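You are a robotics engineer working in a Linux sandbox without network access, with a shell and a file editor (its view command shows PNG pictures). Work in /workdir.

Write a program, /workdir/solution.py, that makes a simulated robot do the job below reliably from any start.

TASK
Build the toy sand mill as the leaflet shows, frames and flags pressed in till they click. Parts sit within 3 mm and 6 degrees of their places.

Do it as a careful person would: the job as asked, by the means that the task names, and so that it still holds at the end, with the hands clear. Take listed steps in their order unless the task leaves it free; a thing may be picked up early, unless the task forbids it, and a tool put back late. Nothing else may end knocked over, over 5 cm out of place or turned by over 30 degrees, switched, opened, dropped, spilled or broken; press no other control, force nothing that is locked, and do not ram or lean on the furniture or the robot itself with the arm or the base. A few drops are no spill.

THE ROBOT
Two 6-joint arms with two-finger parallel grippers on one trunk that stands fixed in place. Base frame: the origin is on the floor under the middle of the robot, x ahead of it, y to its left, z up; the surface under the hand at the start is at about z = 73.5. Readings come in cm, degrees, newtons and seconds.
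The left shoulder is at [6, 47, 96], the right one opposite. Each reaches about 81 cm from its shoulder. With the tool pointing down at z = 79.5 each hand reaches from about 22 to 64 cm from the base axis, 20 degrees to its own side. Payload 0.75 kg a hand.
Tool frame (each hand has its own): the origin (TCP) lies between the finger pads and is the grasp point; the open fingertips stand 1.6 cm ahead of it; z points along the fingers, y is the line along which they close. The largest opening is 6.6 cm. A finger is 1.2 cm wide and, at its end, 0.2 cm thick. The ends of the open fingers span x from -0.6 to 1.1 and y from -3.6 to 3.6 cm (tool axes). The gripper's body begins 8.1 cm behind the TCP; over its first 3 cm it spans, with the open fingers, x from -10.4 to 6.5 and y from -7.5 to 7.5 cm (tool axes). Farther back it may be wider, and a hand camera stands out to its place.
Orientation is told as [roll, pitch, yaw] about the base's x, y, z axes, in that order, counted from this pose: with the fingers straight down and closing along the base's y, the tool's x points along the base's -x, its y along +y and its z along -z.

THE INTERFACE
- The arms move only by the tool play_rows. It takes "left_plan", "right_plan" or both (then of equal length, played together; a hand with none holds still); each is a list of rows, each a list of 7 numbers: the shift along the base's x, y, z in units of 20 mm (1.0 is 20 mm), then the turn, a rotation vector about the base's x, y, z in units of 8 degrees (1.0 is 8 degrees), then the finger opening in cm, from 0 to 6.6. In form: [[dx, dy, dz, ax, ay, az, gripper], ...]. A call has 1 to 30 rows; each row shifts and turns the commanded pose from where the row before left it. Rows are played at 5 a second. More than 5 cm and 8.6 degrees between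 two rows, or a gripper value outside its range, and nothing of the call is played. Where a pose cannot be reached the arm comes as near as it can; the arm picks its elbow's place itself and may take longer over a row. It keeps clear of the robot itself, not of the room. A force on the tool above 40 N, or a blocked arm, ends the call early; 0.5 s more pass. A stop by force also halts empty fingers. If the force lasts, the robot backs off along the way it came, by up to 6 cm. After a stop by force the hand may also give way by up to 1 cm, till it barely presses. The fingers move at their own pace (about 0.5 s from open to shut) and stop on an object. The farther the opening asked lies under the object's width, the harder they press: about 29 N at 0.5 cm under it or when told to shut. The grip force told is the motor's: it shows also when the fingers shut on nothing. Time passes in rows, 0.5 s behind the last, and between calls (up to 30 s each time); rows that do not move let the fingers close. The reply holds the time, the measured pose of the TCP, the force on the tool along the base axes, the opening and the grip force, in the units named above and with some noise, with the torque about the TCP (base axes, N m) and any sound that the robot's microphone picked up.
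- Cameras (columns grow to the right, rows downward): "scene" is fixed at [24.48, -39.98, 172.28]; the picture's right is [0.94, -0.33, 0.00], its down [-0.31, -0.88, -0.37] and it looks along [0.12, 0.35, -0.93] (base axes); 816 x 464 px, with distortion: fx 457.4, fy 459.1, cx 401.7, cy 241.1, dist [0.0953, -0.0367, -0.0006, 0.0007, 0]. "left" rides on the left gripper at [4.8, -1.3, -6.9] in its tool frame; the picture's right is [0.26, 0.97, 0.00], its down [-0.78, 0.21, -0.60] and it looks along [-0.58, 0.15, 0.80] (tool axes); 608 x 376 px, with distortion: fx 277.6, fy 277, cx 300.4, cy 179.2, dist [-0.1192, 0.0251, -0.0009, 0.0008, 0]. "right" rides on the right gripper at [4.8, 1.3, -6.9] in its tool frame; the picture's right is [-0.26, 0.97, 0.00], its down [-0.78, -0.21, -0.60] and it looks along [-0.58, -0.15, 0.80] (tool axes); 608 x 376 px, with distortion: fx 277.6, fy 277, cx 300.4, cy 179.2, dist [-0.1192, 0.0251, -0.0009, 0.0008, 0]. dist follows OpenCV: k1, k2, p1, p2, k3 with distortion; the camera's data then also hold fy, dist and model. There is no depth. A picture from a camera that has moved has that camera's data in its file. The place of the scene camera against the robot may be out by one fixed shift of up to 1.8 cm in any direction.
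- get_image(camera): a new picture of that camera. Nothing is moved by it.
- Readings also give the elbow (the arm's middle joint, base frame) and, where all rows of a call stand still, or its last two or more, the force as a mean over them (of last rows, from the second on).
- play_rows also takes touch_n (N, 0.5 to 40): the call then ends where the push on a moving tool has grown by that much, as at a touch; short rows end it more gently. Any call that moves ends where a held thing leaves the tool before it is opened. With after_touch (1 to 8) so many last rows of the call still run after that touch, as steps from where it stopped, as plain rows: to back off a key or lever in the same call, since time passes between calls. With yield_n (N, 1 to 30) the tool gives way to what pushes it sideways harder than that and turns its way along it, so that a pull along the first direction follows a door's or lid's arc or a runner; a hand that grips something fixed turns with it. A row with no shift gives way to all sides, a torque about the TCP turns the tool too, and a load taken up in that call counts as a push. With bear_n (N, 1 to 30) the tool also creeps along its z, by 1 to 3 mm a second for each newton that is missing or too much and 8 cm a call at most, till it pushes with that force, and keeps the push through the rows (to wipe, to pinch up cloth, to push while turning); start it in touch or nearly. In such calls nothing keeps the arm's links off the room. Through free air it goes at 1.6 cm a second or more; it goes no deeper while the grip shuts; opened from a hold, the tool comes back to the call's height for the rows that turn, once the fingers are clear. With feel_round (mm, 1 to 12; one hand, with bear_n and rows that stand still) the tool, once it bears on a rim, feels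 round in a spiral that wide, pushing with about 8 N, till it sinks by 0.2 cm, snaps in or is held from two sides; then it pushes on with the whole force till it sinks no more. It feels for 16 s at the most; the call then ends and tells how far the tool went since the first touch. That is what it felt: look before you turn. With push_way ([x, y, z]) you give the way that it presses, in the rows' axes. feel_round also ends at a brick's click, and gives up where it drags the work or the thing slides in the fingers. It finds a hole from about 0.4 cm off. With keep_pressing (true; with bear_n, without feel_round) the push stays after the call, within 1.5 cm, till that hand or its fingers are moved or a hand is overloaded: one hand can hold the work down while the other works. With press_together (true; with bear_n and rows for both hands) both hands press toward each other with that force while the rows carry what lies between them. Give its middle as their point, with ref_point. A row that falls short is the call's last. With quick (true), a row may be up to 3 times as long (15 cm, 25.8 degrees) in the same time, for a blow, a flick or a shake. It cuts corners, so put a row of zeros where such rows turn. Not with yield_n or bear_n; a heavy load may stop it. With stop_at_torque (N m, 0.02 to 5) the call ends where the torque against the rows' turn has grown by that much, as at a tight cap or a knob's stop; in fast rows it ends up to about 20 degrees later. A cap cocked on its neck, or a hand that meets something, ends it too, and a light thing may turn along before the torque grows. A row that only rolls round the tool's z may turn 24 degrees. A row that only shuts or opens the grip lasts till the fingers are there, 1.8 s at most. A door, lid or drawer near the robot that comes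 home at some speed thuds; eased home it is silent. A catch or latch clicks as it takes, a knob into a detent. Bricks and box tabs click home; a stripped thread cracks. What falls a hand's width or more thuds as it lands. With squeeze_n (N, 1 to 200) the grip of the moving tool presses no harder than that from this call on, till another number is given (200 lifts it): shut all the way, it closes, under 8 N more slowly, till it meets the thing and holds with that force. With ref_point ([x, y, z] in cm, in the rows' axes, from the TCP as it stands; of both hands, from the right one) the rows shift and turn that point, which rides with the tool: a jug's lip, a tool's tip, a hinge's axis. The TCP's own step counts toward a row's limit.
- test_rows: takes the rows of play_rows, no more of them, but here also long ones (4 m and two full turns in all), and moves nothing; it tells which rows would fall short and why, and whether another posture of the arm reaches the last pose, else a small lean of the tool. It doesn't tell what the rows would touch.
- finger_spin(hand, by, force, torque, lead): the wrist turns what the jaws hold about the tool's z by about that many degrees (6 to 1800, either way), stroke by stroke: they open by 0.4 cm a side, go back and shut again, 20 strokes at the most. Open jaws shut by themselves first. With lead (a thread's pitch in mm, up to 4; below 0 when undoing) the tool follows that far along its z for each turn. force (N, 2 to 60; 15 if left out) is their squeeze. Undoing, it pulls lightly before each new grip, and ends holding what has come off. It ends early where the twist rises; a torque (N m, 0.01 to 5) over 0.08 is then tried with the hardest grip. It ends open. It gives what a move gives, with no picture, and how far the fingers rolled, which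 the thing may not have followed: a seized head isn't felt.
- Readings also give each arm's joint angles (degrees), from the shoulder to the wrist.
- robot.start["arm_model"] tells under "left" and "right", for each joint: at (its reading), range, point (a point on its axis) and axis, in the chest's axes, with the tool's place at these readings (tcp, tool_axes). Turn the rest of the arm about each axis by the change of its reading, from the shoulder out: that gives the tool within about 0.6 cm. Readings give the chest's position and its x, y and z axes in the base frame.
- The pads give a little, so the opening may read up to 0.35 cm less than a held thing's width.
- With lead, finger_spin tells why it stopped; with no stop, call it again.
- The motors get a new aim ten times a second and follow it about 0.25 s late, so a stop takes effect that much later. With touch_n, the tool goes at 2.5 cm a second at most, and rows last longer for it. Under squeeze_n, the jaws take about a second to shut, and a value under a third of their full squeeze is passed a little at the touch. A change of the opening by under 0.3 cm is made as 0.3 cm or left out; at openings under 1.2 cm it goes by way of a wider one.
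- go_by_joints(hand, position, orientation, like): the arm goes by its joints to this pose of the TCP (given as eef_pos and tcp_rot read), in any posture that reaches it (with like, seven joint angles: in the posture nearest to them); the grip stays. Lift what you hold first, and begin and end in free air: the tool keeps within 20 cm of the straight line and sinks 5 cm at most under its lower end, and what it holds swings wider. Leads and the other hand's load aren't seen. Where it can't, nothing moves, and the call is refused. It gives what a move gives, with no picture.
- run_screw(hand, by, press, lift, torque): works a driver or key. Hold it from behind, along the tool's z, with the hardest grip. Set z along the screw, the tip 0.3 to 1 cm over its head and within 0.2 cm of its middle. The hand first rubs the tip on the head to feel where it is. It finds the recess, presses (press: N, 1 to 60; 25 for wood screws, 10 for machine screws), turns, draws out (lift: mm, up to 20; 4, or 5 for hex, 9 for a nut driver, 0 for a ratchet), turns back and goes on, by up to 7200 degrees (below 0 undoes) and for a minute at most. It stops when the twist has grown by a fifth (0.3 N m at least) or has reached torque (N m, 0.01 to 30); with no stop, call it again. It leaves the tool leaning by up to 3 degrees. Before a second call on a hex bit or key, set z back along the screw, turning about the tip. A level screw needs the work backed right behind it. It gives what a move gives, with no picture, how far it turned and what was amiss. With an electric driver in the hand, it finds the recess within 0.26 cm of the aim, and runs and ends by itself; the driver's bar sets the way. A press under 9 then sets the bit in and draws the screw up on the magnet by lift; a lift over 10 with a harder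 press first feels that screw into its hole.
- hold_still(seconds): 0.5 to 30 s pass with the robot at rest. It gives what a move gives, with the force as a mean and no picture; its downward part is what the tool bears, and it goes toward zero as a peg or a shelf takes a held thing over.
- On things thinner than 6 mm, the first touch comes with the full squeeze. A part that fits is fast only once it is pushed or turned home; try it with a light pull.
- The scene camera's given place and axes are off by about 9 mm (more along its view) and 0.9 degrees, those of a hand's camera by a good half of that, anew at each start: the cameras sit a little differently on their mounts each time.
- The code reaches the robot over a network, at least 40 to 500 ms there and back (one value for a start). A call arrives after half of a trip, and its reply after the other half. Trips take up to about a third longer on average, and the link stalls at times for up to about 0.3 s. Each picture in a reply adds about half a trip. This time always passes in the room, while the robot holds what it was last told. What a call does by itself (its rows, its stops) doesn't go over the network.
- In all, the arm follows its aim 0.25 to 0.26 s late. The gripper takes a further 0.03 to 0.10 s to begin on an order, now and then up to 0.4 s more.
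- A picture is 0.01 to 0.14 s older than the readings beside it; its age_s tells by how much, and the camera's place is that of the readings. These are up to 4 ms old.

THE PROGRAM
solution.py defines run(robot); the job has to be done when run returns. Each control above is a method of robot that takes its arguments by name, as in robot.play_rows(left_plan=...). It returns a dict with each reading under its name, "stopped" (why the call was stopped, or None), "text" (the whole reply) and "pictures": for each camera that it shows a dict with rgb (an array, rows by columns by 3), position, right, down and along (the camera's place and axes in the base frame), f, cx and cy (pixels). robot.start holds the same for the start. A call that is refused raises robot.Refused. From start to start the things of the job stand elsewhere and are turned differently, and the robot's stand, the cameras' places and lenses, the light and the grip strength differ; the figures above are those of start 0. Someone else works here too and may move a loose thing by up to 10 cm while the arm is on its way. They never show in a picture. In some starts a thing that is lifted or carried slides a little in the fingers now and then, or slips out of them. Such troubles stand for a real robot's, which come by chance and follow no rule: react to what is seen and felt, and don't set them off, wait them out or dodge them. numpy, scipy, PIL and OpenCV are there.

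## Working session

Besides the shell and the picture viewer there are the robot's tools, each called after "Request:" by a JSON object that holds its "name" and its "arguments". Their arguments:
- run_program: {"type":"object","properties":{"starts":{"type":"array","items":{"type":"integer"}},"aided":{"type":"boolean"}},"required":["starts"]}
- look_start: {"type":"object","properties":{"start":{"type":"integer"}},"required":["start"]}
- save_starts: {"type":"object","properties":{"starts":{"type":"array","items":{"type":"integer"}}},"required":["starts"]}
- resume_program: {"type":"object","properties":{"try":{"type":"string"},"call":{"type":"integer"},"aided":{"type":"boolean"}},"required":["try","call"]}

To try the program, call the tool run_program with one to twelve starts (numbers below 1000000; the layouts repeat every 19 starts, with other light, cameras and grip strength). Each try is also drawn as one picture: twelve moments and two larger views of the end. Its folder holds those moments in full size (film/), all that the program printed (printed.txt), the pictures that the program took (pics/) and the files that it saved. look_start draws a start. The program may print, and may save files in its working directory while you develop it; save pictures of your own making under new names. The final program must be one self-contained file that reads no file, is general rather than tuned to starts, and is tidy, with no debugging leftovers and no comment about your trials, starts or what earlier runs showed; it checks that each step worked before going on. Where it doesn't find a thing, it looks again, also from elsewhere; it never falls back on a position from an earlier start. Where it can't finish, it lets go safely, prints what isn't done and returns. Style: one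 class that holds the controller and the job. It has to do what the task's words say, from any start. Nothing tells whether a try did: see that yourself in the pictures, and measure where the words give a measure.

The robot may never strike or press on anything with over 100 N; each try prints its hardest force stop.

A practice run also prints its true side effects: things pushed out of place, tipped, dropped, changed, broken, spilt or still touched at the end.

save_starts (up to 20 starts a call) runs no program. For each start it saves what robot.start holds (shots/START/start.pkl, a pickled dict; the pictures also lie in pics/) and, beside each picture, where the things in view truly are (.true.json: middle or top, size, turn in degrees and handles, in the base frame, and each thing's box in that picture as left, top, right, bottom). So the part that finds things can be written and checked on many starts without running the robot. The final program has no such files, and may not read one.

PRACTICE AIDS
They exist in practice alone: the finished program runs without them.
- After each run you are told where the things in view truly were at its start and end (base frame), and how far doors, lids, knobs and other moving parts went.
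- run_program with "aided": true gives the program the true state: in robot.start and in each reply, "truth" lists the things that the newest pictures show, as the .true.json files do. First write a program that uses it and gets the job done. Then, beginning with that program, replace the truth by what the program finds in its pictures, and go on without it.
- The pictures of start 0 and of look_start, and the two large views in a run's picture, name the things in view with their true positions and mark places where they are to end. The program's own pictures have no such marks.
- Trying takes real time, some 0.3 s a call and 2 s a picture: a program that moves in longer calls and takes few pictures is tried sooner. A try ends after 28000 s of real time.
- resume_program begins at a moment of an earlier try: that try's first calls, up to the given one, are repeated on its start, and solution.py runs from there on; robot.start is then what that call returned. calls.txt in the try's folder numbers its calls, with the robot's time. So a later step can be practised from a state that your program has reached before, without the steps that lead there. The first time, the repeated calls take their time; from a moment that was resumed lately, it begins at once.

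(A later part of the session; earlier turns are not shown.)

```bash
cd /workdir && cat src/d_parts.py
```

```text
# ------------------------------------------------------------------------------------- parts

Z_TO_X = np.array([[0.0, 0, 1], [1, 0, 0], [0, 1, 0]])
SPAN = 4.2      # Distance of the frames and of the flags from the middle of the mill.
PEG = 1.76      # Distance of a frame's pegs from its middle.
TABLE = 73.5
BOARD, BOARD_HALF = 0.9, (14, 11.5)     # The two boards on which the parts are laid out.
FLAG_STANDS = (10, -SPAN, 2.1), (10, SPAN, 2.1)     # Holes in a bar on the wheel board.


def box(half_x, half_y, low, high, x=0.0, y=0.0, holes=()):
    return block(rectangle(half_x, half_y, low, x, y), rectangle(half_x, half_y, high, x, y), blind=holes)


def slot_hole(half_x, half_y, top, bottom, x=0.0, y=0.0):
    return [rectangle(half_x, half_y, z, x, y) for z in (top, bottom)]


def round_hole(radius, top, bottom, x=0.0, y=0.0, count=14):
    return [circle(radius, z, x, count) + y * Y for z in (top, bottom)]


def basin_faces():
    profile = (0.5, 0), (0.1, 0.25), (0, 1.3), (0.22, 1.3), (0.42, 0.65), (0.57, 0.46), (0.82, 0.4)
    faces = loft([rounded(8.5 - inset, 6 - inset, 2 - inset, z) for inset, z in profile])
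    for x in (-SPAN, SPAN):
        faces += box(1.1, 2.59, 0.4, 1.6, x, holes=[slot_hole(0.53, 1.04, 1.6, 0.55, x)])
    return faces + lathe([(2.19, 0.4), (2.19, 0.9), (2.1, 0.9), (2.1, 0.401)])


def frame_faces(height, slot):
    half = [(2.2, 0), (2.2, height), (0.78, height), (0.38, height - 0.6), (0.38, slot)]
    faces = placed(plate(np.array(half + [(-y, z) for y, z in half[::-1]]), 0.395), Z_TO_X)
    for y in (-PEG, PEG):
        faces += loft([rectangle(size, size, height + z, 0, y) for size, z in ((0.35, 0), (0.35, 0.7), (0.22, 0.9))])
    return faces + loft([rectangle(size, size + 0.5, z) for size, z in ((0.26, -0.9), (0.39, -0.73), (0.39, 0))])


def deck_faces(sockets):
    holes = [slot_hole(0.53, 0.53, 1.2, 0, x, y) for x in (-SPAN, SPAN) for y in (-PEG, PEG)]
    return block(rectangle(5.6, 2.6, 0), rectangle(5.6, 2.6, 1.2), holes + [round_hole(1.05, 1.2, 0, count=20)], sockets)


def wheel_faces(radius):
    faces = lathe([(0.3, -4.9), (0.3, -3.6), (0.65, -3.6), (0.65, 3.6), (0.3, 3.6), (0.3, 4.9)], 14)
    for z in (-1.3, 1.15):
        faces += lathe([(radius, z), (radius, z + 0.15)])
    return placed(faces, Z_TO_X)


def funnel_faces():
    return lathe([(0.76, -1.1), (0.85, -0.9), (0.85, 0), (1.4, 0), (1.4, 0.4), (0.87, 0.4), (2.9, 2.7), (2.9, 4.0),
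                  (2.65, 4.0), (2.65, 2.8), (0.62, 0.5)])


def sieve_faces():
    faces = lathe([(2.37, -0.8), (2.5, 0), (2.9, 0), (2.9, 0.3), (2.18, 0.3), (2.15, -0.7)])
    return faces + lathe([(0.6, -0.7), (0.6, 1.82), (0.52, 1.9)], 16)


def flag_faces():
    faces = lathe([(0.22, -0.9), (0.3, -0.75), (0.3, 0), (0.63, 0), (0.63, 0.4), (0.3, 0.4), (0.3, 7.6)], 14)
    return faces + placed(plate(np.array([(0.3, 5.45), (2.62, 6.4), (0.3, 7.35)]), 0.05), turn(90 * X))


def frame_board_faces():
    faces = box(*BOARD_HALF, 0, BOARD)
    for y in (-8.7, -2.9, 2.9, 8.7):
        faces += box(2.5, 1.2, BOARD, 2.1, 9, y)
    return faces


def wheel_board_faces():
    faces = box(*BOARD_HALF, 0, BOARD) + box(2, 2, BOARD, 2.3, -8.5, -7, [round_hole(1.05, 2.3, 1, -8.5, -7)])
    faces += box(1.2, 6.5, BOARD, 2.1, 10, 0, [round_hole(0.44, z, 1, x, y) for x, y, z in FLAG_STANDS])
    for x, top in ((-9.5, 5.1), (0, 4.4)):
        for y in (4.8 - SPAN, 4.8 + SPAN):
            faces += box(1.2, 0.4, BOARD, top, x, y)
    return faces


def grip(point, yaw, tilt, depth, width, cost=0.0):
    """A way to hold a part: the pads close on `point`, which lies `depth` behind the fingertips.

    With no yaw they close along the part's y, and a tilt lowers the hand's camera.
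    """
    tool = pose(point, attitude(yaw, tilt)) @ pose((-0.3, 0, depth - FINGERTIP))
    return SimpleNamespace(tool=tool, width=width, cost=cost + (tilt / 35) ** 2)


def kind(name, colour, faces, grips=(), entry=0.9, foot=-0.9, axis=None, flips=True, rests=(), core=None, clicks=False):
    """What there is to know of one kind of part.

    entry: how far it sinks into its place.  foot: height of what enters first.
    axis: about which it is round.  flips: whether half a turn about its z leaves it the same.
    rests: rotation vectors of the ways it can lie other than upright.  core: a mesh that hides.
    """
    spins = [np.eye(3)] if axis is None else [turn(axis * spin) for spin in range(0, 360, 15)]
    twins = spins + [spin @ turn(180 * Z) for spin in spins if flips and axis is not Z]
    return SimpleNamespace(
        name=name, colour=colour, mesh=mesh(faces), cloud=cloud_of(faces), core=core and mesh(core), grips=grips,
        entry=entry, foot=foot * Z, axis=axis, flips=flips, twins=[pose(rotation=twin) for twin in twins],
        rests=[0 * Z, *rests], clicks=clicks)


def frame_kind(colour, height, slot):
    grips = [grip((height - 1.3) * Z, 0, tilt, 1.0, 4.4) for tilt in range(-45, 46, 5)]
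    grips += [grip((height - 2.0) * Z, 0, tilt, 0.1, 4.4) for tilt in (-60, -50, 50, 60)]
    return kind(colour + " frame", colour, frame_faces(height, slot), grips, rests=[90 * Y, 90 * X], clicks=True)


def deck_kind(colour, sockets):
    grips = [grip((x, 0, 0.75), 0, tilt, 0.45, 5.2, abs(x)) for tilt in range(-40, 41, 5) for x in (0, -1.5, 1.5)]
    return kind(colour + " deck", colour, deck_faces(sockets), grips, foot=0, rests=[180 * X, 90 * X])


def wheel_kind(colour, radius, entry):
    grips = [grip((radius / 2 + 0.5) * Z, 90, 0, radius / 2 - 0.55, 2.6)]
    core = placed(lathe([(radius - 0.1, -1.15), (radius - 0.1, 1.15)]), Z_TO_X)
    return kind(colour + " wheel", colour, wheel_faces(radius), grips, entry, 0, X, rests=[12 * radius * Y], core=core)


TILTS = range(-40, 41, 10)
KINDS = {each.name: each for each in (
    kind("frame board", "wood", frame_board_faces(), flips=False),
    kind("wheel board", "wood", wheel_board_faces(), flips=False),
    kind("basin", "blue", basin_faces(), entry=1.0, foot=0, grips=[
        grip((SPAN, 0, 1.2), yaw, tilt, 0.45, width, width / 10)
        for yaw, width in ((0, 5.2), (180, 5.2), (90, 2.2), (-90, 2.2)) for tilt in TILTS]),
    kind("cup", "pink", lathe([(1.78, 0), (2.1, 1.8), (1.86, 1.8), (1.62, 0.32)]), entry=0.5, foot=0, axis=Z,
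         rests=[180 * X, 80 * X], grips=[grip(1.6 * Z, 0, tilt, 0.7, 4.2) for tilt in TILTS]),
    frame_kind("red", 8.0, 3.9),
    frame_kind("orange", 5.8, 2.5),
    deck_kind("green", [slot_hole(0.53, 1.04, 1.2, 0.2, x) for x in (-SPAN, SPAN)]),
    deck_kind("white", [round_hole(0.44, 1.2, 0.2, x) for x in (-SPAN, SPAN)]),
    wheel_kind("yellow", 3.0, 4.1),
    wheel_kind("purple", 2.3, 3.3),
    kind("funnel", "red", funnel_faces(), entry=1.1, foot=-1.1, axis=Z, rests=[60 * X, 90 * X, 180 * X],
         grips=[grip(3.35 * Z, 0, tilt, 0.7, 5.8) for tilt in range(-60, 61, 10)]),
    kind("sieve", "yellow", sieve_faces(), entry=0.8, foot=-0.8, axis=Z, rests=[145 * X],
         grips=[grip(1.3 * Z, 0, tilt, 0.6, 1.2) for tilt in TILTS]),
    kind("flag", "green", flag_faces(), flips=False, rests=[92 * X, -92 * X], clicks=True, grips=[
        grip(height * Z, yaw, tilt, 0.25, 0.6, height / 3)
        for height in (2.2, 3.4) for yaw in range(0, 360, 15) for tilt in (-55, -45, -35, 35, 45, 55)]),
)}

# The leaflet's steps: each part, its height over the basin's bottom, and what it sits on.
# The basin's label is at its -y, and the pennants point to its +x.
LEAFLET = (("cup", 0.4, "basin"), ("red frame", 1.6, "basin"), ("yellow wheel", 5.8, "red frame"),
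           ("green deck", 9.6, "red frame"), ("orange frame", 10.8, "green deck"), ("purple wheel", 13.6, "orange frame"),
           ("white deck", 16.6, "orange frame"), ("flag", 17.8, "white deck"), ("funnel", 17.8, "white deck"),
           ("sieve", 21.8, "funnel"))


def levelled(its_kind, place):
    """The pose of a round part, spun so that one of its cross axes is level."""
    if its_kind.axis is None:
        return place
    axis = place[:3, :3] @ its_kind.axis
    level = unit(np.cross(Z, axis) if abs(axis[2]) < 0.99 else np.cross(axis, X))
    columns = (np.cross(level, axis), level, axis) if its_kind.axis is Z else (axis, level, np.cross(axis, level))
    return pose(place[:3, 3], np.array(columns).T)


def nearest_twin(its_kind, place, wanted):
    """Of the poses that look the same as this one, that which is turned most like the wanted one."""
    twin = max((place @ twin for twin in its_kind.twins), key=lambda each: np.trace(each[:3, :3].T @ wanted[:3, :3]))
    if its_kind.axis is None:
        return twin
    return pose(place[:3, 3], turn(swing(wanted[:3, :3] @ its_kind.axis, twin[:3, :3] @ its_kind.axis)) @ wanted[:3, :3])


def misfit(its_kind, place, wanted):
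    """How far, in cm and degrees, the middle of a part is from where it is wanted."""
    twin, middle = nearest_twin(its_kind, place, wanted), pose(its_kind.mesh.middle)
    return norm(offset(twin @ middle, wanted @ middle).reshape(2, 3), axis=1)


def thing(its_kind, its_pose, base=None):
    """A part or a board.  If it rides on a base, the basin or a hand, its pose is in the base's axes."""
    return SimpleNamespace(kind=its_kind, pose=its_pose, prior=its_pose, stiffness=None, base=base, hand=None, seat=None)


def carrier_of(part, view=None):
    """Pose of what the part rides on, now or at the time of a view."""
    if part.base is None:
        return np.eye(4)
    return view.tools[part.base.hand] if view and part.base.hand else part.base.pose


def place_of(part, view=None):
    return carrier_of(part, view) @ part.pose


def middle_of(part):
    return apply(place_of(part), part.kind.mesh.middle)


def attach(part, base):
    place = place_of(part)
    part.base = base
    part.pose = inv(carrier_of(part)) @ place
```

```bash
cd /workdir && sed -n 236,375p src/g_robot.py
```

```text
        points = np.vstack([0 * Z] + [apply(place_of(each), each.kind.cloud) for each in (*standing, *extra)])
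        return cKDTree(points[np.abs(points[:, 2] - self.floor(points) + 0.4) > 0.65], balanced_tree=False)

    def room(self, balls, tree):
        """The room that a hand has beyond what it needs.  The fingertips may touch the floor."""
        centres, radius, need = balls[:, :3], balls[:, 3], balls[:, 4]
        beside = tree.query(centres, eps=0.1, distance_upper_bound=7.5)[0]
        return (np.minimum(beside, centres[:, 2] - self.floor(centres) + 0.6) - radius - need).min()

    def route(self, arm, tool):
        """The lowest way to a pose over all that stands between, as joint stops and the balls along it."""
        hand, tree, load = arm.hand, self.obstacles(), self.load_of(arm)
        points = load and apply(load.pose, thinned(load.kind.cloud, 1.2))
        end, best = inverse(hand, tool), None
        if end is None:
            raise RuntimeError(f"the {hand} arm does not reach that far")
        for more in (None, 0, 3, 6, 10, 14, 19, 25):
            top = max(arm.pose[2, 3], tool[2, 3]) + (more or 0)
            stops = [inverse(hand, raised(hand, p, top - p[2, 3])) for p in (arm.pose, tool) if top > p[2, 3] + 0.5]
            stops = [np.clip(q, JOINT_LOW, JOINT_HIGH) for q in stops if more is not None] + [end]
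            balls = [arm_balls(hand, q, max(arm.width, arm.opening), points) for q in [arm.q] + joint_path(hand, [arm.q] + stops, 2.5)]
            spare = np.array([self.room(each, tree) for each in balls])
            gone = np.cumsum([0] + [norm(b - a, axis=1).mean() for a, b in zip(balls, balls[1:])])
            need = np.minimum(np.minimum(spare[0] + 0.25 * gone, spare[-1] + 0.25 * (gone[-1] - gone)) - 0.5, 2.0)
            if not best or (spare - need).min() > best[0] + 0.1:
                best = (spare - need).min(), stops, balls
            if best[0] > -0.1:
                break
        return best[1:]

    def travel(self, arm, tool):
        """Takes a hand to a pose in free air.  The other one makes way if it has to."""
        stops, balls = self.route(arm, tool)
        other = self.arms[OTHER[arm.hand]]
        its_balls = arm_balls(other.hand, other.q, other.width)
        if min(gap_between(each, its_balls) for each in balls) < min(HANDS_APART, gap_between(balls[0], its_balls)) - 1:
            self.glide(other, self.route(other, self.parked(other))[0], 3.5)
        self.glide(arm, stops, 2.2 if self.load_of(arm) else 3.5)
        arm.sag = SAG + np.clip(0.5 * (arm.sag - SAG + arm.q - stops[-1]), -1, 1)

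    @staticmethod
    def parked(arm):
        return pose((32, -38 * SIDE[arm.hand], 103), attitude(18 * SIDE[arm.hand]))

    def park(self, arm):
        self.travel(arm, self.parked(arm))

    # ---------------------------------------------------------------------------- fine moves

    def nudge(self, arm, tool, point):
        """One short step toward a pose.  What counts most is a point given in the tool's axes."""
        here, there = arm.pose @ pose(point), tool @ pose(point)
        weight = np.array([50, 50, 30, 3, 3, 4])
        slope = weight[:, None] * jacobian(arm.hand, arm.q, here[:3, 3])
        way = np.linalg.solve(slope.T @ slope + 2 * np.eye(6), slope.T @ (weight * offset(here, there)))
        wanted = arm.q + way
        self.glide(arm, [wanted], 0.7)
        arm.sag = SAG + np.clip(arm.sag - SAG + 0.5 * (arm.q - wanted), -2, 2)
        return offset(arm.pose @ pose(point), there)

    def settle(self, arm, tool, point, tolerance, tries=5):
        """Steps till the point is within the tolerance sideways."""
        for _ in range(tries):
            error = self.nudge(arm, tool, point)
            if norm(error[:2]) < tolerance and abs(error[2]) < 1.5 * tolerance and norm(error[3:]) < 12 * tolerance:
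                break

    def shift(self, arm, by, step=0.2):
        """Shifts the command alone, which keeps the hand straightest."""
        shares = np.linspace(0, 1, int(norm(by) / step) + 2)[1:]
        self.play(arm, [moved(arm.command, share * by) for share in shares])

    def lift(self, arm, by, step=0.5):
        """Moves the hand straight from where it is."""
        count = int(norm(by) / 1.5) + 1
        stops = [inverse(arm.hand, moved(arm.pose, by * (k + 1) / count)) for k in range(count)]
        if any(q is None or q[2] < JOINT_LOW[2] - 6 for q in stops):
            stops = [inverse(arm.hand, raised(arm.hand, arm.pose, by[2]))]
        self.glide(arm, stops, step)

    def push(self, arm, q, point, force, rows=3):
        """Winds up the soft joints so that, at these angles, a point presses with this force and no other."""
        slope = jacobian(arm.hand, q, point)[:3]
        wind = np.degrees(np.degrees(slope.T @ force) / 100 / SPRING)
        start, end = inverse(arm.hand, arm.command), inverse(arm.hand, self.command_for(arm, q + wind, wind))
        self.play(arm, [forward(arm.hand, each) for each in np.linspace(start, end, rows + 1)[1:]])

    # ------------------------------------------------------------------------------ planning

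    @staticmethod
    def site(its_kind, its_pose, base=None, supports=(), side=0):
        """A place for a part, in the axes of its base, with the way in as shifts from it.

        From `side` (+1 or -1 along y) the way leads in level, under a pennant.
        """
        way = [(0, 0, 2.2), (0, 0, 0.9)] if not side else [(1, 3.2 * side, 5), (1, 3.2 * side, 0.5), (0.7, 1.6 * side, 0.4)]
        return SimpleNamespace(pose=its_pose, base=base, supports=supports, way=np.array(way) + its_kind.entry * Z)

    @staticmethod
    def site_pose(site):
        """Where a site is now, following the parts on which it lies."""
        shifts = [offset(site.pose, each.pose @ inv(each.seat) @ site.pose) for each in site.supports if each.kind.axis is None]
        shifts += [np.r_[apply(each.pose, apply(inv(each.seat), site.pose[:3, 3])) - site.pose[:3, 3], 0 * Z]
                   for each in site.supports if each.kind.axis is Z]
        return carrier_of(site) @ moved(site.pose, *np.mean(shifts or [np.zeros(6)], 0).reshape(2, 3))

    def above_floor(self, hand, tool, width):
        """The tool pose raised so that the fingertips just touch the floor, if they were below it."""
        balls = hand_balls(hand, round(width, 1))
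        tips = apply(tool, balls[balls[:, 2] > 1.4, :3])
        return moved(tool, np.clip((self.floor(tips) + 0.08 - tips[:, 2]).max(), 0, 0.4) * Z)

    def holds(self, part, place, shifts):
        """For each hand and grip that can hold the part in this place and at these shifts: cost and tool pose."""
        place = levelled(part.kind, place)
        tree, found = self.obstacles(part, [thing(part.kind, place)]), {}
        around = self.obstacles(part)
        for hand, (number, each) in product(SIDE, enumerate(part.kind.grips)):
            width, options = min(each.width + SLACK, WIDEST), []
            for twin in part.kind.twins:
                tool = place @ twin @ each.tool
                if tool[2, 2] < -0.42 and abs(tool[2, 1]) < 0.65 and norm(tool[:3, 3] - SHOULDER[hand]) < 78:
                    tool = self.above_floor(hand, tool, width)
                    joints = [posture(hand, moved(tool, shift)) for shift in (0 * Z, *shifts)]
                    cost = max(map(strain, joints)) + 2 * (1 + tool[2, 2]) + 12 * tool[2, 1] ** 2 + each.cost / 2
                    options.append((cost, tool, joints))
            best = np.inf
            for cost, tool, joints in sorted(options, key=lambda option: option[0]):
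                if cost >= best:
                    break
                spare = self.room(arm_balls(hand, joints[0], width), tree)
                for q in joints[1:] if spare > -0.2 else ():
                    spare = min(spare, self.room(arm_balls(hand, q, each.width), around))
                cost += 14 * max(0.4 - spare, 0) ** 2
                if spare > -0.2 and cost < best:
                    best, found[hand, number] = cost, SimpleNamespace(cost=cost, tool=tool)
        return found

    def site_holds(self, part, site):
        return self.holds(part, self.site_pose(site), site.way[:2] @ carrier_of(site)[:3, :3].T)
```

```bash
cd /workdir && cat src/e_vision.py
```

```text
# ------------------------------------------------------------------------------------ vision

# Hue, its tolerance and the least saturation of each plastic, after white balance.
HUES = {"pink": (333, 14, 0.22), "red": (358, 11, 0.40), "orange": (19, 6.5, 0.55), "yellow": (48, 8.5, 0.52),
        "blue": (219, 14, 0.38), "purple": (272, 22, 0.28), "wood": (31, 11, 0.22)}
# The same for glossy faces, which take on some of the colour of what they mirror.
GLEAMS = {"pink": (330, 45, 0.2), "red": (346, 24, 0.3), "orange": (26, 16, 0.62), "yellow": (55, 13, 0.42),
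          "purple": (282, 38, 0.2)}
ALIKE = {"pink": ("pink", "red"), "red": ("pink", "red")}
PLASTICS = "pink", "red", "orange", "yellow", "green", "blue", "purple"


def soft(value, width):
    return np.clip(0.5 + value / width, 0, 1)


def white_of(rgb):
    """Colour of the brightest neutral surfaces in a picture."""
    pixels = cv2.blur(rgb, (3, 3))[::2, ::2].reshape(-1, 3).astype(np.float32)
    pixels = pixels[pixels.min(1) > 0.72 * pixels.max(1)]
    pixels = pixels[pixels.max(1) < 253]
    return np.median(pixels[pixels[:, 0] >= np.percentile(pixels[:, 0], 88)], 0)


def make_view(picture, white, camera_pose):
    """A white-balanced picture with its lens and its pose.  Large black areas are hands, and blocked."""
    image = picture["rgb"].astype(np.float32) / white.astype(np.float32)
    view = SimpleNamespace(
        image=image, hsv=cv2.cvtColor(cv2.GaussianBlur(image, (0, 0), 0.7), cv2.COLOR_RGB2HSV), masks={},
        pose=camera_pose, stiffness=None, tools={}, size=np.array(image.shape[1::-1]),
        focal=np.array([picture["f"], picture.get("fy", picture["f"])]),
        centre=np.array([picture["cx"], picture["cy"]]), lens=np.array(picture.get("dist", np.zeros(5)), float))
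    black = (colour_mask(view, "black") > 0.5) & (view.hsv[..., 1] < 0.45)
    view.blocked = cv2.dilate(cv2.erode(black.astype(np.float32), np.ones((7, 7))), np.ones((9, 9)))
    return view


def block_fingers(view, tool, width):
    """Marks the pixels that a hand's fingers cover."""
    for side in (-1, 1):
        rings = [apply(inv(view.pose) @ tool, finger_ring(back, side, width)) for back in range(8)]
        for pair in zip(rings, rings[1:]):
            if np.vstack(pair)[:, 2].min() > 1:
                hull = cv2.convexHull(np.round(project(view, np.vstack(pair))).astype(np.int32))
                cv2.fillConvexPoly(view.blocked, hull, 1)
                cv2.polylines(view.blocked, [hull], True, 1, 3)


def hue_mask(view, middle, tolerance, least):
    hue, saturation, value = cv2.split(view.hsv)
    return (soft(tolerance - np.abs(wrap(hue - middle)), 3) * soft(saturation - least, 0.12)
            * soft(saturation * value - 0.08, 0.04))


def colour_mask(view, colour, pure=False):
    """How much each pixel looks like this colour, from 0 to 1.  That of white goes with the brightness."""
    if (colour, pure) not in view.masks:
        _, saturation, value = cv2.split(view.hsv)
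        if colour == "black":
            mask = soft(0.38 - value, 0.08) * soft(0.10 - saturation * value, 0.03)
        elif colour == "white":
            mask = soft(0.22 - saturation, 0.1) * np.maximum(value - 0.3, 0) / 0.6
        elif colour == "green":
            red, green, blue = cv2.split(cv2.GaussianBlur(view.image, (0, 0), 0.7) + 0.02)
            mask = (soft(0.76 - (red + blue) / 2 / green, 0.2) * soft(green / red - 0.97, 0.1)
                    * soft(green / blue - 1.15, 0.1))
        else:
            mask = hue_mask(view, *HUES[colour])
            if colour in GLEAMS and not pure:
                mask = np.maximum(mask, hue_mask(view, *GLEAMS[colour]))
        view.masks[colour, pure] = mask.astype(np.float32)
    return view.masks[colour, pure]


def project(view, points):
    """Pixels of points that are given in the camera's own axes."""
    xy = np.clip(points[..., :2] / np.maximum(points[..., 2:], 0.1), -3, 3)
    x, y = xy[..., 0], xy[..., 1]
    k1, k2, p1, p2, k3 = view.lens
    r2 = x * x + y * y
    gain = np.maximum(1 + r2 * (k1 + r2 * (k2 + r2 * k3)), 0.6)
    bent = np.stack([x * gain + 2 * p1 * x * y + p2 * (r2 + 2 * x * x),
                     y * gain + 2 * p2 * x * y + p1 * (r2 + 2 * y * y)], -1)
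    return bent * view.focal + view.centre


def pixels_of(view, points):
    return project(view, apply(inv(view.pose), points))


def on_level(view, pixels, z):
    """Points at height z that these pixels show."""
    matrix = np.array([[view.focal[0], 0, view.centre[0]], [0, view.focal[1], view.centre[1]], [0, 0, 1]])
    xy = cv2.undistortPoints(np.asarray(pixels, float).reshape(-1, 1, 2), matrix, view.lens)[:, 0]
    rays = np.c_[xy, np.ones(len(xy))] @ view.pose[:3, :3].T
    return view.pose[:3, 3] + rays * ((z - view.pose[2, 3]) / np.minimum(rays[:, 2:], -0.02))


def sample(image, pixels):
    """Values of an image at an array of pixels that has two or three axes."""
    grid = np.ascontiguousarray(pixels if pixels.ndim == 3 else pixels[None], np.float32)
    if not grid.size:
        return np.zeros(pixels.shape[:-1] + image.shape[2:], np.float32)
    values = cv2.remap(image, grid, None, cv2.INTER_LINEAR, borderMode=cv2.BORDER_REPLICATE)
    return values if pixels.ndim == 3 else values[0]


def in_picture(view, pixels, margin=4):
    return ((pixels > margin) & (pixels < view.size - 1 - margin)).all(-1)


def screen_of(shape, relative):
    """The faces of a mesh that are turned to the camera, made ready for `behind`."""
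    front = ((inv(relative)[:3, 3] - shape.anchors) * shape.normals).sum(1) > 0
    corners = apply(relative, shape.triangles[front[shape.owners]])
    sides = np.cross(np.roll(corners, -1, 1), np.roll(corners, -2, 1))
    volume = (sides[:, 0] * corners[:, 0]).sum(1)
    keep = np.abs(volume) > 1e-6
    flat = (corners[..., :2] / np.maximum(corners[..., 2:], 0.1)).reshape(-1, 2)
    return SimpleNamespace(
        front=front, low=flat.min(0, initial=9), high=flat.max(0, initial=-9),
        signs=-np.sign(volume[keep]).astype(np.float32),
        sides=(sides[keep] / volume[keep, None, None]).transpose(1, 0, 2).astype(np.float32))


def behind(screen, points):
    """Which of these points, in the camera's axes, the screen hides."""
    flat = points[:, :2] / np.maximum(points[:, 2:], 0.1)
    near = np.flatnonzero(((flat > screen.low) & (flat < screen.high)).all(1))
    hidden = np.zeros(len(points), bool)
    a, b, c = screen.sides @ points[near].T.astype(np.float32)
    hidden[near] = screen.signs @ ((a > 0) & (b > 0) & (c > 0) & (a + b + c > 1.003)) > 0.5
    return hidden


def visible_edges(view, parts, spacing=4.0):
    """For each part, points on the edges that the camera sees, in the part's own axes."""
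    relatives = [inv(view.pose) @ place_of(part, view) for part in parts]
    screens = [screen_of(part.kind.mesh, relative) for part, relative in zip(parts, relatives)]
    cores = [screen_of(part.kind.core, relative) for part, relative in zip(parts, relatives) if part.kind.core]
    found = []
    for part, relative, screen in zip(parts, relatives, screens):
        shape = part.kind.mesh
        first, second = screen.front[shape.first], screen.front[shape.second]
        edges = np.flatnonzero((first != second) & shape.convex | first & second & shape.sharp)
        start = np.where(first[edges, None], shape.start[edges], shape.end[edges])
        run = np.where(first[edges, None], shape.end[edges], shape.start[edges]) - start
        ends = project(view, apply(relative, np.array([start, start + run])))
        length = np.minimum(norm(ends[1] - ends[0], axis=1), 600) + 1e-9
        total = np.cumsum(length)
        marks = np.arange(spacing / 2, length.sum() - 1e-6, spacing)
        index = np.searchsorted(total, marks)
        points = start[index] + run[index] * (1 - (total[index] - marks) / length[index])[:, None]
        along, rim = unit(run[index]), (first != second)[edges][index]
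        seen = apply(relative, points)
        pixels = project(view, seen)
        keep = np.flatnonzero((seen[:, 2] > 2) & in_picture(view, pixels) & (sample(view.blocked, pixels) < 0.5))
        for other in screens + cores:
            keep = keep[~behind(other, seen[keep])]
        points, along, rim, seen = points[keep], along[keep], rim[keep], seen[keep]
        beside = 30 * (seen + unit(np.cross(seen, along @ relative[:3, :3].T)) * seen[:, 2:] * 2.5 / view.focal[0])
        outline = rim.copy()
        for other, cover in zip(parts, screens):
            if other.kind.colour in ALIKE.get(part.kind.colour, (part.kind.colour,)):
                outline[outline] = ~behind(cover, beside[outline])
        if part.kind.core:
            outline[outline] = ~behind(screen_of(part.kind.core, relative), beside[outline])
        found.append(SimpleNamespace(part=part, points=points, along=along, rim=rim, outline=outline))
    return found


def edge_pixels(view, part, points, along):
    """Pixels of edge points and the edges' outward normals in the picture."""
    relative = inv(view.pose) @ place_of(part, view)
    pixels = project(view, apply(relative, points))
    tangent = unit(project(view, apply(relative, points + 0.01 * along)) - pixels)
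    return pixels, np.c_[-tangent[:, 1], tangent[:, 0]]


def best_peak(response, steps, reach):
    """Place and height of each row's best local maximum, nearer ones preferred."""
    left, middle, right = response[:, :-2], response[:, 1:-1], response[:, 2:]
    steps = steps[1:-1]
    merit = np.where((middle >= left) & (middle > right), middle, 0) * np.exp(-0.7 * (steps / reach) ** 2)
    rows, best = np.arange(len(merit)), merit.argmax(1)
    a, b, c = left[rows, best], middle[rows, best], right[rows, best]
    fraction = np.clip(0.5 * (a - c) / np.minimum(a - 2 * b + c, -1e-9), -0.5, 0.5)
    return steps[best] + fraction * (steps[1] - steps[0]), np.where(merit[rows, best] > 0, b, 0)


def colour_steps(view, colour, pixels, normals, reach):
    """Distance along each normal to where the part's colour ends, with a weight."""
    steps = np.arange(-reach - 3.0, reach + 4.0)
    line = pixels[:, None] + normals[:, None] * steps[:, None]
    mask = sample(colour_mask(view, colour), line)
    beyond = np.maximum(mask, sample(view.blocked, line))
    response = 0.6 * (mask[:, 1:-3] - beyond[:, 3:-1]) + 0.4 * (mask[:, :-4] - beyond[:, 4:])
    distance, height = best_peak(response, steps[2:-2], reach)
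    return distance, soft(height - 0.4, 0.4)


def sharp_steps(view, colour, pixels, normals, rim, reach):
    """Distance along each normal to the nearest clear edge on the part's colour, with a weight."""
    steps = np.arange(-reach - 1.0, reach + 1.1, 0.5)
    line = pixels[:, None] + normals[:, None] * steps[:, None]
    tangents = np.c_[normals[:, 1], -normals[:, 0]][:, None]
    colours = sum(sample(view.image, line + k * tangents) for k in (-1.2, 0, 1.2)) / 3
    colours = cv2.GaussianBlur(colours, (5, 1), 0.9, borderType=cv2.BORDER_REPLICATE)
    distance, height = best_peak(norm(colours[:, 2:] - colours[:, :-2], axis=2), steps[1:-1], reach)
    mask = colour_mask(view, colour)
    inner, outer = (pixels + normals * (distance[:, None] + k) for k in (-2.0, 2.0))
    belongs = np.maximum(sample(mask, inner), sample(mask, outer) * ~rim)
    return distance, soft(belongs - 0.35, 0.4) * soft(height - 0.055, 0.07) * np.where(rim, 1.0, 0.6)


def loosen(each, shift, rotation, prior=None):
    """Frees a view or a part for the next fit, with these spreads, each one number or three."""
    each.prior = each.pose if prior is None else prior
    each.stiffness = np.diag(1 / np.r_[np.broadcast_to(shift, 3), np.broadcast_to(rotation, 3)] ** 2)


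def measure(view, edges, reach):
    """Where the picture shows the edges of one part, as pixels with normals and weights."""
    part = edges.part
    coarse = reach > 4
    pick = edges.outline if coarse and part.kind.colour != "white" else np.ones(len(edges.points), bool)
    points = edges.points[pick]
    if not len(points):
        return None
    pixels, normals = edge_pixels(view, part, points, edges.along[pick])
    if coarse and part.kind.colour != "white":
        distance, weight = colour_steps(view, part.kind.colour, pixels, normals, reach)
    else:
        distance, weight = sharp_steps(view, part.kind.colour, pixels, normals, edges.rim[pick], reach)
    return SimpleNamespace(view=view, part=part, points=points, normals=normals, weight=weight, error=distance,
                           outline=edges.outline[pick], target=pixels + normals * distance[:, None])


def adjust(free, matches, scale):
    """One robust Gauss-Newton step for the free poses.  Returns their information matrix."""
    slot = {id(each): slice(6 * k, 6 * k + 6) for k, each in enumerate(free)}
    matrix, vector = np.zeros((6 * len(free), 6 * len(free))), np.zeros(6 * len(free))
    for each in free:
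        matrix[slot[id(each)], slot[id(each)]] = each.stiffness
        vector[slot[id(each)]] = each.stiffness @ offset(each.pose, each.prior)
    for match in matches:
        view, part = match.view, match.part
        world = apply(place_of(part, view), match.points)
        pixels = pixels_of(view, world[None] + np.vstack([0 * Z, 0.01 * np.eye(3)])[:, None])
        slope = ((pixels[1:] - pixels[0]) * match.normals).sum(2).T / 0.01
        match.error = ((match.target - pixels[0]) * match.normals).sum(1)
        weight = match.weight / (1 + (match.error / scale) ** 2) ** 2 / scale ** 2
        blocks = []
        for each, outer, sign in ((part, carrier_of(part, view), 1), (part.base, pose(), 1), (view, pose(), -1)):
            if id(each) in slot:
                lever = np.radians(np.cross(world - (outer @ each.pose)[:3, 3], slope))
                blocks.append((slot[id(each)], sign * np.c_[slope @ outer[:3, :3], lever @ outer[:3, :3]]))
        for rows, a in blocks:
            vector[rows] += a.T @ (weight * match.error)
            for columns, b in blocks:
                matrix[rows, columns] += a.T @ (weight[:, None] * b)
    step = np.linalg.solve(matrix, vector)
    for each in free:
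        each.pose = moved(each.pose, *step[slot[id(each)]].reshape(2, 3))
    return matrix


def fit(views, parts, reaches=(12, 7, 4, 2.5, 2), spacing=4.0):
    """Moves the loosened views and parts till the meshes' edges lie on those in the pictures.

    Leaves in each view and part `support`, the count of its outline points that were found, `score`,
    their share, and `detail`, a like measure for the inner edges.  The loosened ones also get
    `spread`, the covariance of their pose.
    """
    free = [each for each in (*views, *parts) if each.stiffness is not None]
    for reach in reaches:
        matches = [measure(view, edges, reach) for view in views for edges in visible_edges(view, parts, spacing)]
        matches = [match for match in matches if match]
        for factor in (1.0, 0.7, 0.55):
            matrix = adjust(free, matches, reach * factor)
    spread = np.linalg.inv(matrix)
    for k, each in enumerate(free):
        each.spread, each.stiffness = spread[6 * k:6 * k + 6, 6 * k:6 * k + 6], None
    for each in (*views, *parts):
        own = [match for match in matches if match.view is each or match.part is each]
        found = np.concatenate([[]] + [(m.weight > 0.3) & (np.abs(m.error) < 1.2) for m in own])
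        outline = np.concatenate([[]] + [m.outline for m in own])
        each.support = found @ outline
        each.score, each.detail = np.array([each.support, (found - 0.3) @ (1 - outline)]) / max(outline.sum(), 8)


def best_shift(view, edge_sets, reach):
    """The shift in pixels that lays the outlines best on their colours, and how well (up to 1)."""
    steps = np.arange(-reach, reach + 1, 2.0)
    shifts = np.stack(np.meshgrid(steps, steps), -1).reshape(-1, 1, 2)
    merit, count = np.zeros(len(shifts)), 0
    for edges in edge_sets:
        pick = edges.outline
        pixels, normals = edge_pixels(view, edges.part, edges.points[pick], edges.along[pick])
        mask = colour_mask(view, edges.part.kind.colour)
        merit += (sample(mask, shifts + pixels - 3 * normals) - sample(mask, shifts + pixels + 3 * normals)).sum(1)
        count += len(pixels)
    merit *= 1 - 0.15 * (norm(shifts[:, 0], axis=1) / max(reach, 1)) ** 2
    return shifts[merit.argmax(), 0], merit.max() / max(count, 15)
```

```bash
cd /workdir && cat src/f_search.py; cat build.sh t_full.py devwrap.py ed.py par.sh
```

```text
# ------------------------------------------------------------------------------------ search
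# Parts are looked for in a plan of the table: columns go along x, rows along y.

CELL, PLAN_LEVEL, PLAN_CORNER, PLAN_SIZE = 0.2, TABLE + 1.2, np.array([10.0, -70.0]), (360, 680)
TABLE_TOP = np.array([[18.0, -64.0], [69.0, 58.0]])     # Where a part can lie within the arms' reach.


def cells_of(view, points):
    """Where in the plan the camera sees these points."""
    rays = points - view.pose[:3, 3]
    flat = view.pose[:2, 3] + rays[:, :2] * (PLAN_LEVEL - view.pose[2, 3]) / np.minimum(rays[:, 2:], -1)
    return (flat - PLAN_CORNER) / CELL


def silhouette(view, shape, place, flatten, canvas):
    """Draws a mesh filled on the canvas; `flatten` takes its points there."""
    corners = np.round(16 * flatten(apply(place, shape.corners))).astype(np.int32)
    for face in np.flatnonzero(((apply(inv(place), view.pose[:3, 3]) - shape.anchors) * shape.normals).sum(1) > 0):
        cv2.fillPoly(canvas, [corners[shape.cuts[face]:shape.cuts[face + 1]]], 1, shift=4)
    return canvas


def cover(view, parts):
    """The pixels that these parts take."""
    canvas = np.zeros_like(view.blocked)
    for part in parts:
        if apply(inv(view.pose), middle_of(part))[2] > 3:
            silhouette(view, part.kind.mesh, place_of(part, view), lambda points: pixels_of(view, points), canvas)
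    return canvas


def evidence(view, colour, others, level, pure=False):
    """The pixels that show a colour to this level, and those in which nothing else is in the way."""
    in_the_way = [other for other in others if other.kind.colour not in ("wood", "blue")]
    hidden = np.maximum(view.blocked, cv2.dilate(cover(view, in_the_way), np.ones((5, 5))))
    if colour == "wood":
        hidden = np.max([hidden] + [colour_mask(view, plastic, True) for plastic in PLASTICS], 0)
    mask = soft(colour_mask(view, colour, pure) - level, 0.1)
    alike = cover(view, [other for other in others if other.kind.colour in ALIKE.get(colour, (colour,))])
    mask *= 1 - np.maximum(view.blocked, cv2.dilate(alike, np.ones((5, 5))))
    return mask, np.maximum(1 - hidden, mask)


def overlap(view, part, others):
    """How well a part's silhouette agrees with its colour in a view, and the share of it that is in sight."""
    shape, level = cover(view, [part]), 0.5
    if part.kind.colour == "white" and shape.any():
        level = max(0.8 * float(np.percentile(colour_mask(view, "white")[shape > 0], 60)), level)
    mask, free = evidence(view, part.kind.colour, others, level)
    both, around = (shape * mask).sum(), (cv2.dilate(shape, np.ones((11, 11))) * mask).sum()
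    inside = in_picture(view, pixels_of(view, apply(place_of(part, view), part.kind.cloud[::5])), 0).mean()
    return both / ((shape * free).sum() + around - both + 1), inside * (shape * free).sum() / (shape.sum() + 1)


def resting_poses(its_kind, step):
    """Ways in which a part may lie on the table at x = y = 0, each with the number of its rest."""
    for number, rest in enumerate(its_kind.rests):
        level = norm(rest) % 180 == 0
        yaws = range(0, 180 if level and its_kind.flips else 360, 360 if level and its_kind.axis is Z else step)
        for yaw in range(-24, 25, 6) if its_kind.colour == "wood" else yaws:
            rotation = turn(yaw * Z) @ turn(rest)
            yield number, pose((TABLE - (its_kind.mesh.corners @ rotation[2]).min()) * Z, rotation)


def patches(view, its_kind, others, region):
    """Patches of a kind's colour, each as the plan of the colour, the plan of what is in sight, and its cell.

    White is common in the room, so it is tried at many levels, and only patches with a hole count.
    """
    grid = np.stack(np.meshgrid(*(np.arange(2, size, 5) for size in PLAN_SIZE)), -1) * CELL + PLAN_CORNER
    pixels = pixels_of(view, np.dstack([grid, np.full(grid.shape[:2], PLAN_LEVEL)]))
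    pixels = cv2.resize(pixels.astype(np.float32), PLAN_SIZE)
    size = np.prod(np.sort(its_kind.mesh.high - its_kind.mesh.low)[1:]) / CELL ** 2
    white = its_kind.colour == "white"
    least, most = (0.4 * size, 1.8 * size) if white else (0.08 * size, 4 * size)
    for level in np.arange(0.6, 1.4, 0.13).tolist() if white else (0.5,):
        mask, free = (cv2.remap(image, pixels, None, cv2.INTER_LINEAR)
                      for image in evidence(view, its_kind.colour, others, level, True))
        _, labels, stats, middles = cv2.connectedComponentsWithStats((mask > 0.5).astype(np.uint8))
        areas = stats[:, cv2.CC_STAT_AREA]
        for label in np.flatnonzero((least < areas) & (areas < most)):
            spot = np.r_[middles[label] * CELL + PLAN_CORNER, PLAN_LEVEL]
            if (spot[:2] < region[0]).any() or (spot[:2] > region[1]).any() or angle(view.pose[:3, 3] - spot, Z) > 50:
                continue
            if white:
                contours = cv2.findContours((labels == label).astype(np.uint8), cv2.RETR_LIST, cv2.CHAIN_APPROX_SIMPLE)[0]
                if not any(1 < cv2.contourArea(contour) * CELL ** 2 < 7 for contour in contours):
                    continue
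            yield mask, free, middles[label].round()


def guesses(view, its_kind, others, region):
    """Poses at which a part of this kind would explain a patch of its colour."""
    shape, half = its_kind.mesh, 22
    cells = max(0.68 * norm(shape.high - shape.low) / CELL / half, 1)     # Of the plan, to one of the template.
    for mask, free, cell in patches(view, its_kind, others, region):
        spot = np.r_[cell * CELL + PLAN_CORNER, PLAN_LEVEL]
        window = np.c_[cells * np.eye(2), cell - 1.5 * half * cells]
        colour, sight = (cv2.warpAffine(image, window, (3 * half + 1,) * 2, flags=cv2.WARP_INVERSE_MAP | cv2.INTER_LINEAR)
                         for image in (mask, free))
        for rest, place in resting_poses(its_kind, 12):
            centre, ray = apply(place, shape.middle), view.pose[:3, 3] - spot
            place = moved(place, spot + ray * (centre[2] + 0.7 - spot[2]) / ray[2] - centre)
            form = silhouette(view, shape, place, lambda points: 3 * ((cells_of(view, points) - cell) / cells + half) + 1,
                              np.zeros((6 * half + 3,) * 2, np.float32))
            form = cv2.resize(form, (2 * half + 1,) * 2, interpolation=cv2.INTER_AREA)
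            both, seen, around = (cv2.matchTemplate(image, template, cv2.TM_CCORR) for image, template in (
                (colour, form), (sight, form), (colour, cv2.dilate(form, np.ones((7, 7))))))
            _, merit, _, where = cv2.minMaxLoc(both / (0.8 * seen + 0.2 * form.sum() + around - both))
            place = moved(place, np.r_[(np.array(where) - half / 2) * cells * CELL, 0])
            yield SimpleNamespace(merit=merit, pose=place, rest=rest, view=view)


def refine(part, views, others, reaches=(10, 6, 4, 3, 2)):
    """Fits a part that lies still to several views, as the last of them has it, and leaves its `merit`."""
    views = [copy(view) for view in views]
    for view in views[:-1]:
        loosen(view, 0.12, 0.35)
    loosen(part, 1.0, 10)
    fit(views, [part], reaches, 2.5 if part.kind.grips else 5.0)
    agreement, in_sight = np.array([overlap(view, part, others) for view in views]).T
    part.merit = part.score * (agreement @ in_sight) / max(in_sight.sum(), 0.8)


def search(views, its_kind, others, region=TABLE_TOP):
    """The best find of a part of this kind in these views, or None."""
    tried, finds = [], []
    options = [guess for view in views for guess in guesses(view, its_kind, others, region)]
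    options.sort(key=lambda guess: -guess.merit)
    for guess in options:
        if guess.merit < max(0.35, options[0].merit - 0.25):
            break
        rivals = [misfit(its_kind, guess.pose, other.pose) for other in tried if other.rest == guess.rest]
        if len(rivals) > 2 or any(shift < 1.5 and rotation < 20 for shift, rotation in rivals):
            continue
        tried.append(guess)
        part = thing(its_kind, guess.pose)
        refine(part, [guess.view], others, (24, 16) * (its_kind.colour in ("wood", "blue")) + (10, 6, 4, 3, 2))
        sights = sorted(((overlap(view, part, others)[1], k) for k, view in enumerate(views) if view is not guess.view))
        more = [views[k] for in_sight, k in sights[-3:] if in_sight > 0.5]
        if more:
            refine(part, more + [guess.view], others)
        finds.append(part)
    DBG[:] = finds
    return max(finds, key=likelihood, default=None)


DBG = []


def likelihood(find):
    """For choosing between finds: inner edges count, and so do lying low and standing upright."""
    bottom = apply(find.pose, find.kind.mesh.corners)[:, 2].min() - TABLE
    afloat = np.clip(max(bottom - 2.0, -0.4 - bottom), 0, 1.5)
    return find.merit * (1 + 0.7 * find.detail / max(find.score, 0.3)) * (1 + 0.1 * (find.pose[2, 2] > 0.9) - 0.2 * afloat)


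def convincing(find):
    return find is not None and find.merit > 0.33 and find.detail > 0


#!/bin/bash
# build.sh [tail]: concatenates the sources; with a tail, a development version
cd /workdir; cat $(ls src/*.py | LC_ALL=C sort) > solution.py
if [ -n "$1" ]; then cat devtools.py devwrap.py $1 >> solution.py; fi
python -c "import ast;ast.parse(open('solution.py').read())" && wc -l solution.py

def run(robot):
    cv2.setNumThreads(1); b=Dev(robot)
    try: b.build()
    except Exception: log(traceback.format_exc()); print('FAILED at step',b.k,traceback.format_exc().split('\n')[-2])
    log('END',b.at())

class Rec:
    "records every call; pictures stay in pics/"
    def __init__(s,robot):
        s.r=robot; s.start=robot.start; s.Refused=robot.Refused; s.n=0; s.pics=0; s.f=open('rec.pkl','wb'); s.truth={}
        pickle.dump(('start',{},robot.start),s.f)
    def __getattr__(s,name):
        def call(**kw):
            o=getattr(s.r,name)(**kw); s.n+=1
            if name=='get_image': s.pics+=1; s.seen=o.get('truth',[])
            pickle.dump((name,kw,dict(o,pictures={c:{k:v for k,v in p.items() if k!='rgb'} for c,p in (o.get('pictures') or {}).items()})),s.f); s.f.flush()
            return o
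        return call

import traceback,io
class KP(pickle.Pickler):
    def persistent_id(s,o):
        if isinstance(o,NS) and KINDS.get(getattr(o,'name',None)) is o: return o.name
class KU(pickle.Unpickler):
    def persistent_load(s,n): return KINDS[n]
LOG=None
def log(*a): print(*a,file=LOG or sys.stdout,flush=True)
def ps(p): return '%s %s'%(p[:3,3].round(2),turn_of(p).round(1))
def ts(t): return '%s yaw%.0f tilt%.0f roll%.0f'%(t[:3,3].round(1),wrap(heading(t[:,1])-90),np.degrees(np.arctan2(-t[2,0],-t[2,2])),np.degrees(np.arcsin(t[2,1])))
_fit=fit; DEV=NS(b=None,f=None,n=0,quiet=0)
def fit(views,parts,*a):
    b=DEV.b; keep=b and not DEV.quiet and all(hasattr(v,'pic') for v in views)
    if keep:
        lite=[NS(**{k:x for k,x in vars(v).items() if k not in('image','hsv','masks','blocked')}) for v in views]
        KP(DEV.f).dump((b.robot.n,lite,parts,a)); DEV.f.flush(); before=[x.pose for x in (parts[-1],parts[0],views[0])]
    _fit(views,parts,*a)
    if keep:
        p=parts[-1]; log('  fit#%d'%DEV.n,p.kind.name,'held' if p.base and p.base.hand else '','s%.2f n%d'%(p.score,p.support),offset(before[0],p.pose),*(('| base s%.2f'%parts[0].score,offset(before[1],parts[0].pose)) if len(parts)>1 else ()),'| views',np.array([v.score for v in views])); DEV.n+=1
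_search=search
def search(*a):
    DEV.quiet+=1
    try: p=_search(*a)
    finally: DEV.quiet-=1
    if DEV.b and len(a[0])>1: log('  search',a[1].name,p and ('m%.2f d%.2f'%(p.merit,p.detail),middle_of(p),round(angle(p.pose[:3,2],Z))))
    return p
STD=('time','left_','right_','chest','left joints','right joints')
class Dev(MillBuilder):
    def __init__(s,robot):
        global LOG
        LOG=open('log.txt','w'); super().__init__(Rec(robot)); DEV.b=s; DEV.f=open('fits.pkl','wb'); s.k=0
    def at(s): return '[%d t%.0f cpu%.0f]'%(s.robot.n,s.reply['time'],time.process_time())
    def look(s,arm,picture=None):
        v=super().look(arm,picture)
        if picture is None: v.pic=s.robot.pics-1; v.widths={h:a.width for h,a in s.arms.items()}; v.first=v.pose
        return v
    def take_in(s,r):
        super().take_in(r); x=[l for l in r['text'].split('\n') if not l.startswith(STD)]
        if x and s.robot.n: log('  !!',s.at(),x)
    def save(s,tag):
        f=open('state_%s.pkl'%tag,'wb'); KP(f).dump({k:v for k,v in vars(s).items() if k!='robot'}); f.close()
    def plan(s,part,sites):
        s.save('plan%d'%s.robot.n); o=super().plan(part,sites)
        log(' plan',s.at(),part.kind.name,middle_of(part),o[0].hand,ts(o[2]),'w',o[1].width,'direct' if any(o[3] is x for x in sites) else 'via '+ps(o[3].pose)); return o
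    def travel(s,arm,tool):
        super().travel(arm,tool); e=offset(arm.pose,tool); log('  travel',s.at(),arm.hand[0],ts(tool),'q',arm.q.round(),'err %.1f %.1f'%(norm(e[:3]),norm(e[3:])))
    def nudge(s,arm,*a):
        e=super().nudge(arm,*a); log('    nudge',e); return e
    def push(s,arm,q,point,force,*a):
        super().push(arm,q,point,force,*a); log('   push',s.at(),force,offset(forward(arm.hand,q),arm.pose),s.reply[arm.hand+'_wrist_force'],'w',arm.width)
    def check_held(s,arm,*a):
        log('  held w',arm.width); return super().check_held(arm,*a)
    def place(s,arm,part,site):
        try: return super().place(arm,part,site)
        finally: log(' placed',s.at(),part.kind.name,misfit(part.kind,place_of(part),s.site_pose(site)),ps(part.pose),s.true(part.kind.name))
    def true(s,name):
        T=getattr(s.robot,'seen',[]); B=[t for t in T if 'basin' in t['name']]; P=[t for t in T if NAMES.get(t['name'])==name]
        if not B: return ''
        b=pose(np.array(B[0]['centre'])-.8*Z,turn(Z*B[0]['yaw']))
        return 'TRUE '+' '.join('%s y%.0f t%d'%(apply(inv(b),t['centre']),wrap(t['yaw']-B[0]['yaw']),t['tilt']) for t in P)+' basin %s %s'%(B[0]['centre'],B[0]['yaw'])
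    def do_step(s,*a):
        s.save('step%d'%s.k); log('STEP',s.k,a[0].name,s.at()); super().do_step(*a); s.k+=1
    def set_basin(s):
        s.save('basin'); log('BASIN',s.at(),[a.bias for a in s.arms.values()]); super().set_basin()
def sub(f,a,b):
    f='/workdir/src/'+f+'.py' if '.' not in f else f
    s=open(f).read(); assert s.count(a)==1,(f,a,s.count(a)); open(f,'w').write(s.replace(a,b))
def redef(f,name,new):
    "replace a whole def (function or method) by new text"
    import re
    f='/workdir/src/'+f+'.py' if '.' not in f else f
    L=open(f).read().split('\n'); I=[i for i,l in enumerate(L) if re.match(r'( {4})?def '+name+r'\(',l)]; assert len(I)==1,(name,I)
    i=I[0]; ind=len(L[i])-len(L[i].lstrip()); j=i+1
    while j<len(L) and (not L[j].strip() or len(L[j])-len(L[j].lstrip())>ind): j+=1
    if new:
        while not L[j-1].strip(): j-=1
    open(f,'w').write('\n'.join(L[:i]+(new.strip('\n').split('\n') if new else [])+L[j:]))
#!/bin/bash
# par.sh script args...: runs the script on each arg, two at a time
export OMP_NUM_THREADS=1 OPENBLAS_NUM_THREADS=1; s=$1; shift
printf '%s\n' "$@" | xargs -P2 -I{} sh -c "python $s {} > /workdir/tmp/o_{} 2>&1"
for a in "$@"; do cat /workdir/tmp/o_$a; rm /workdir/tmp/o_$a; done
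```

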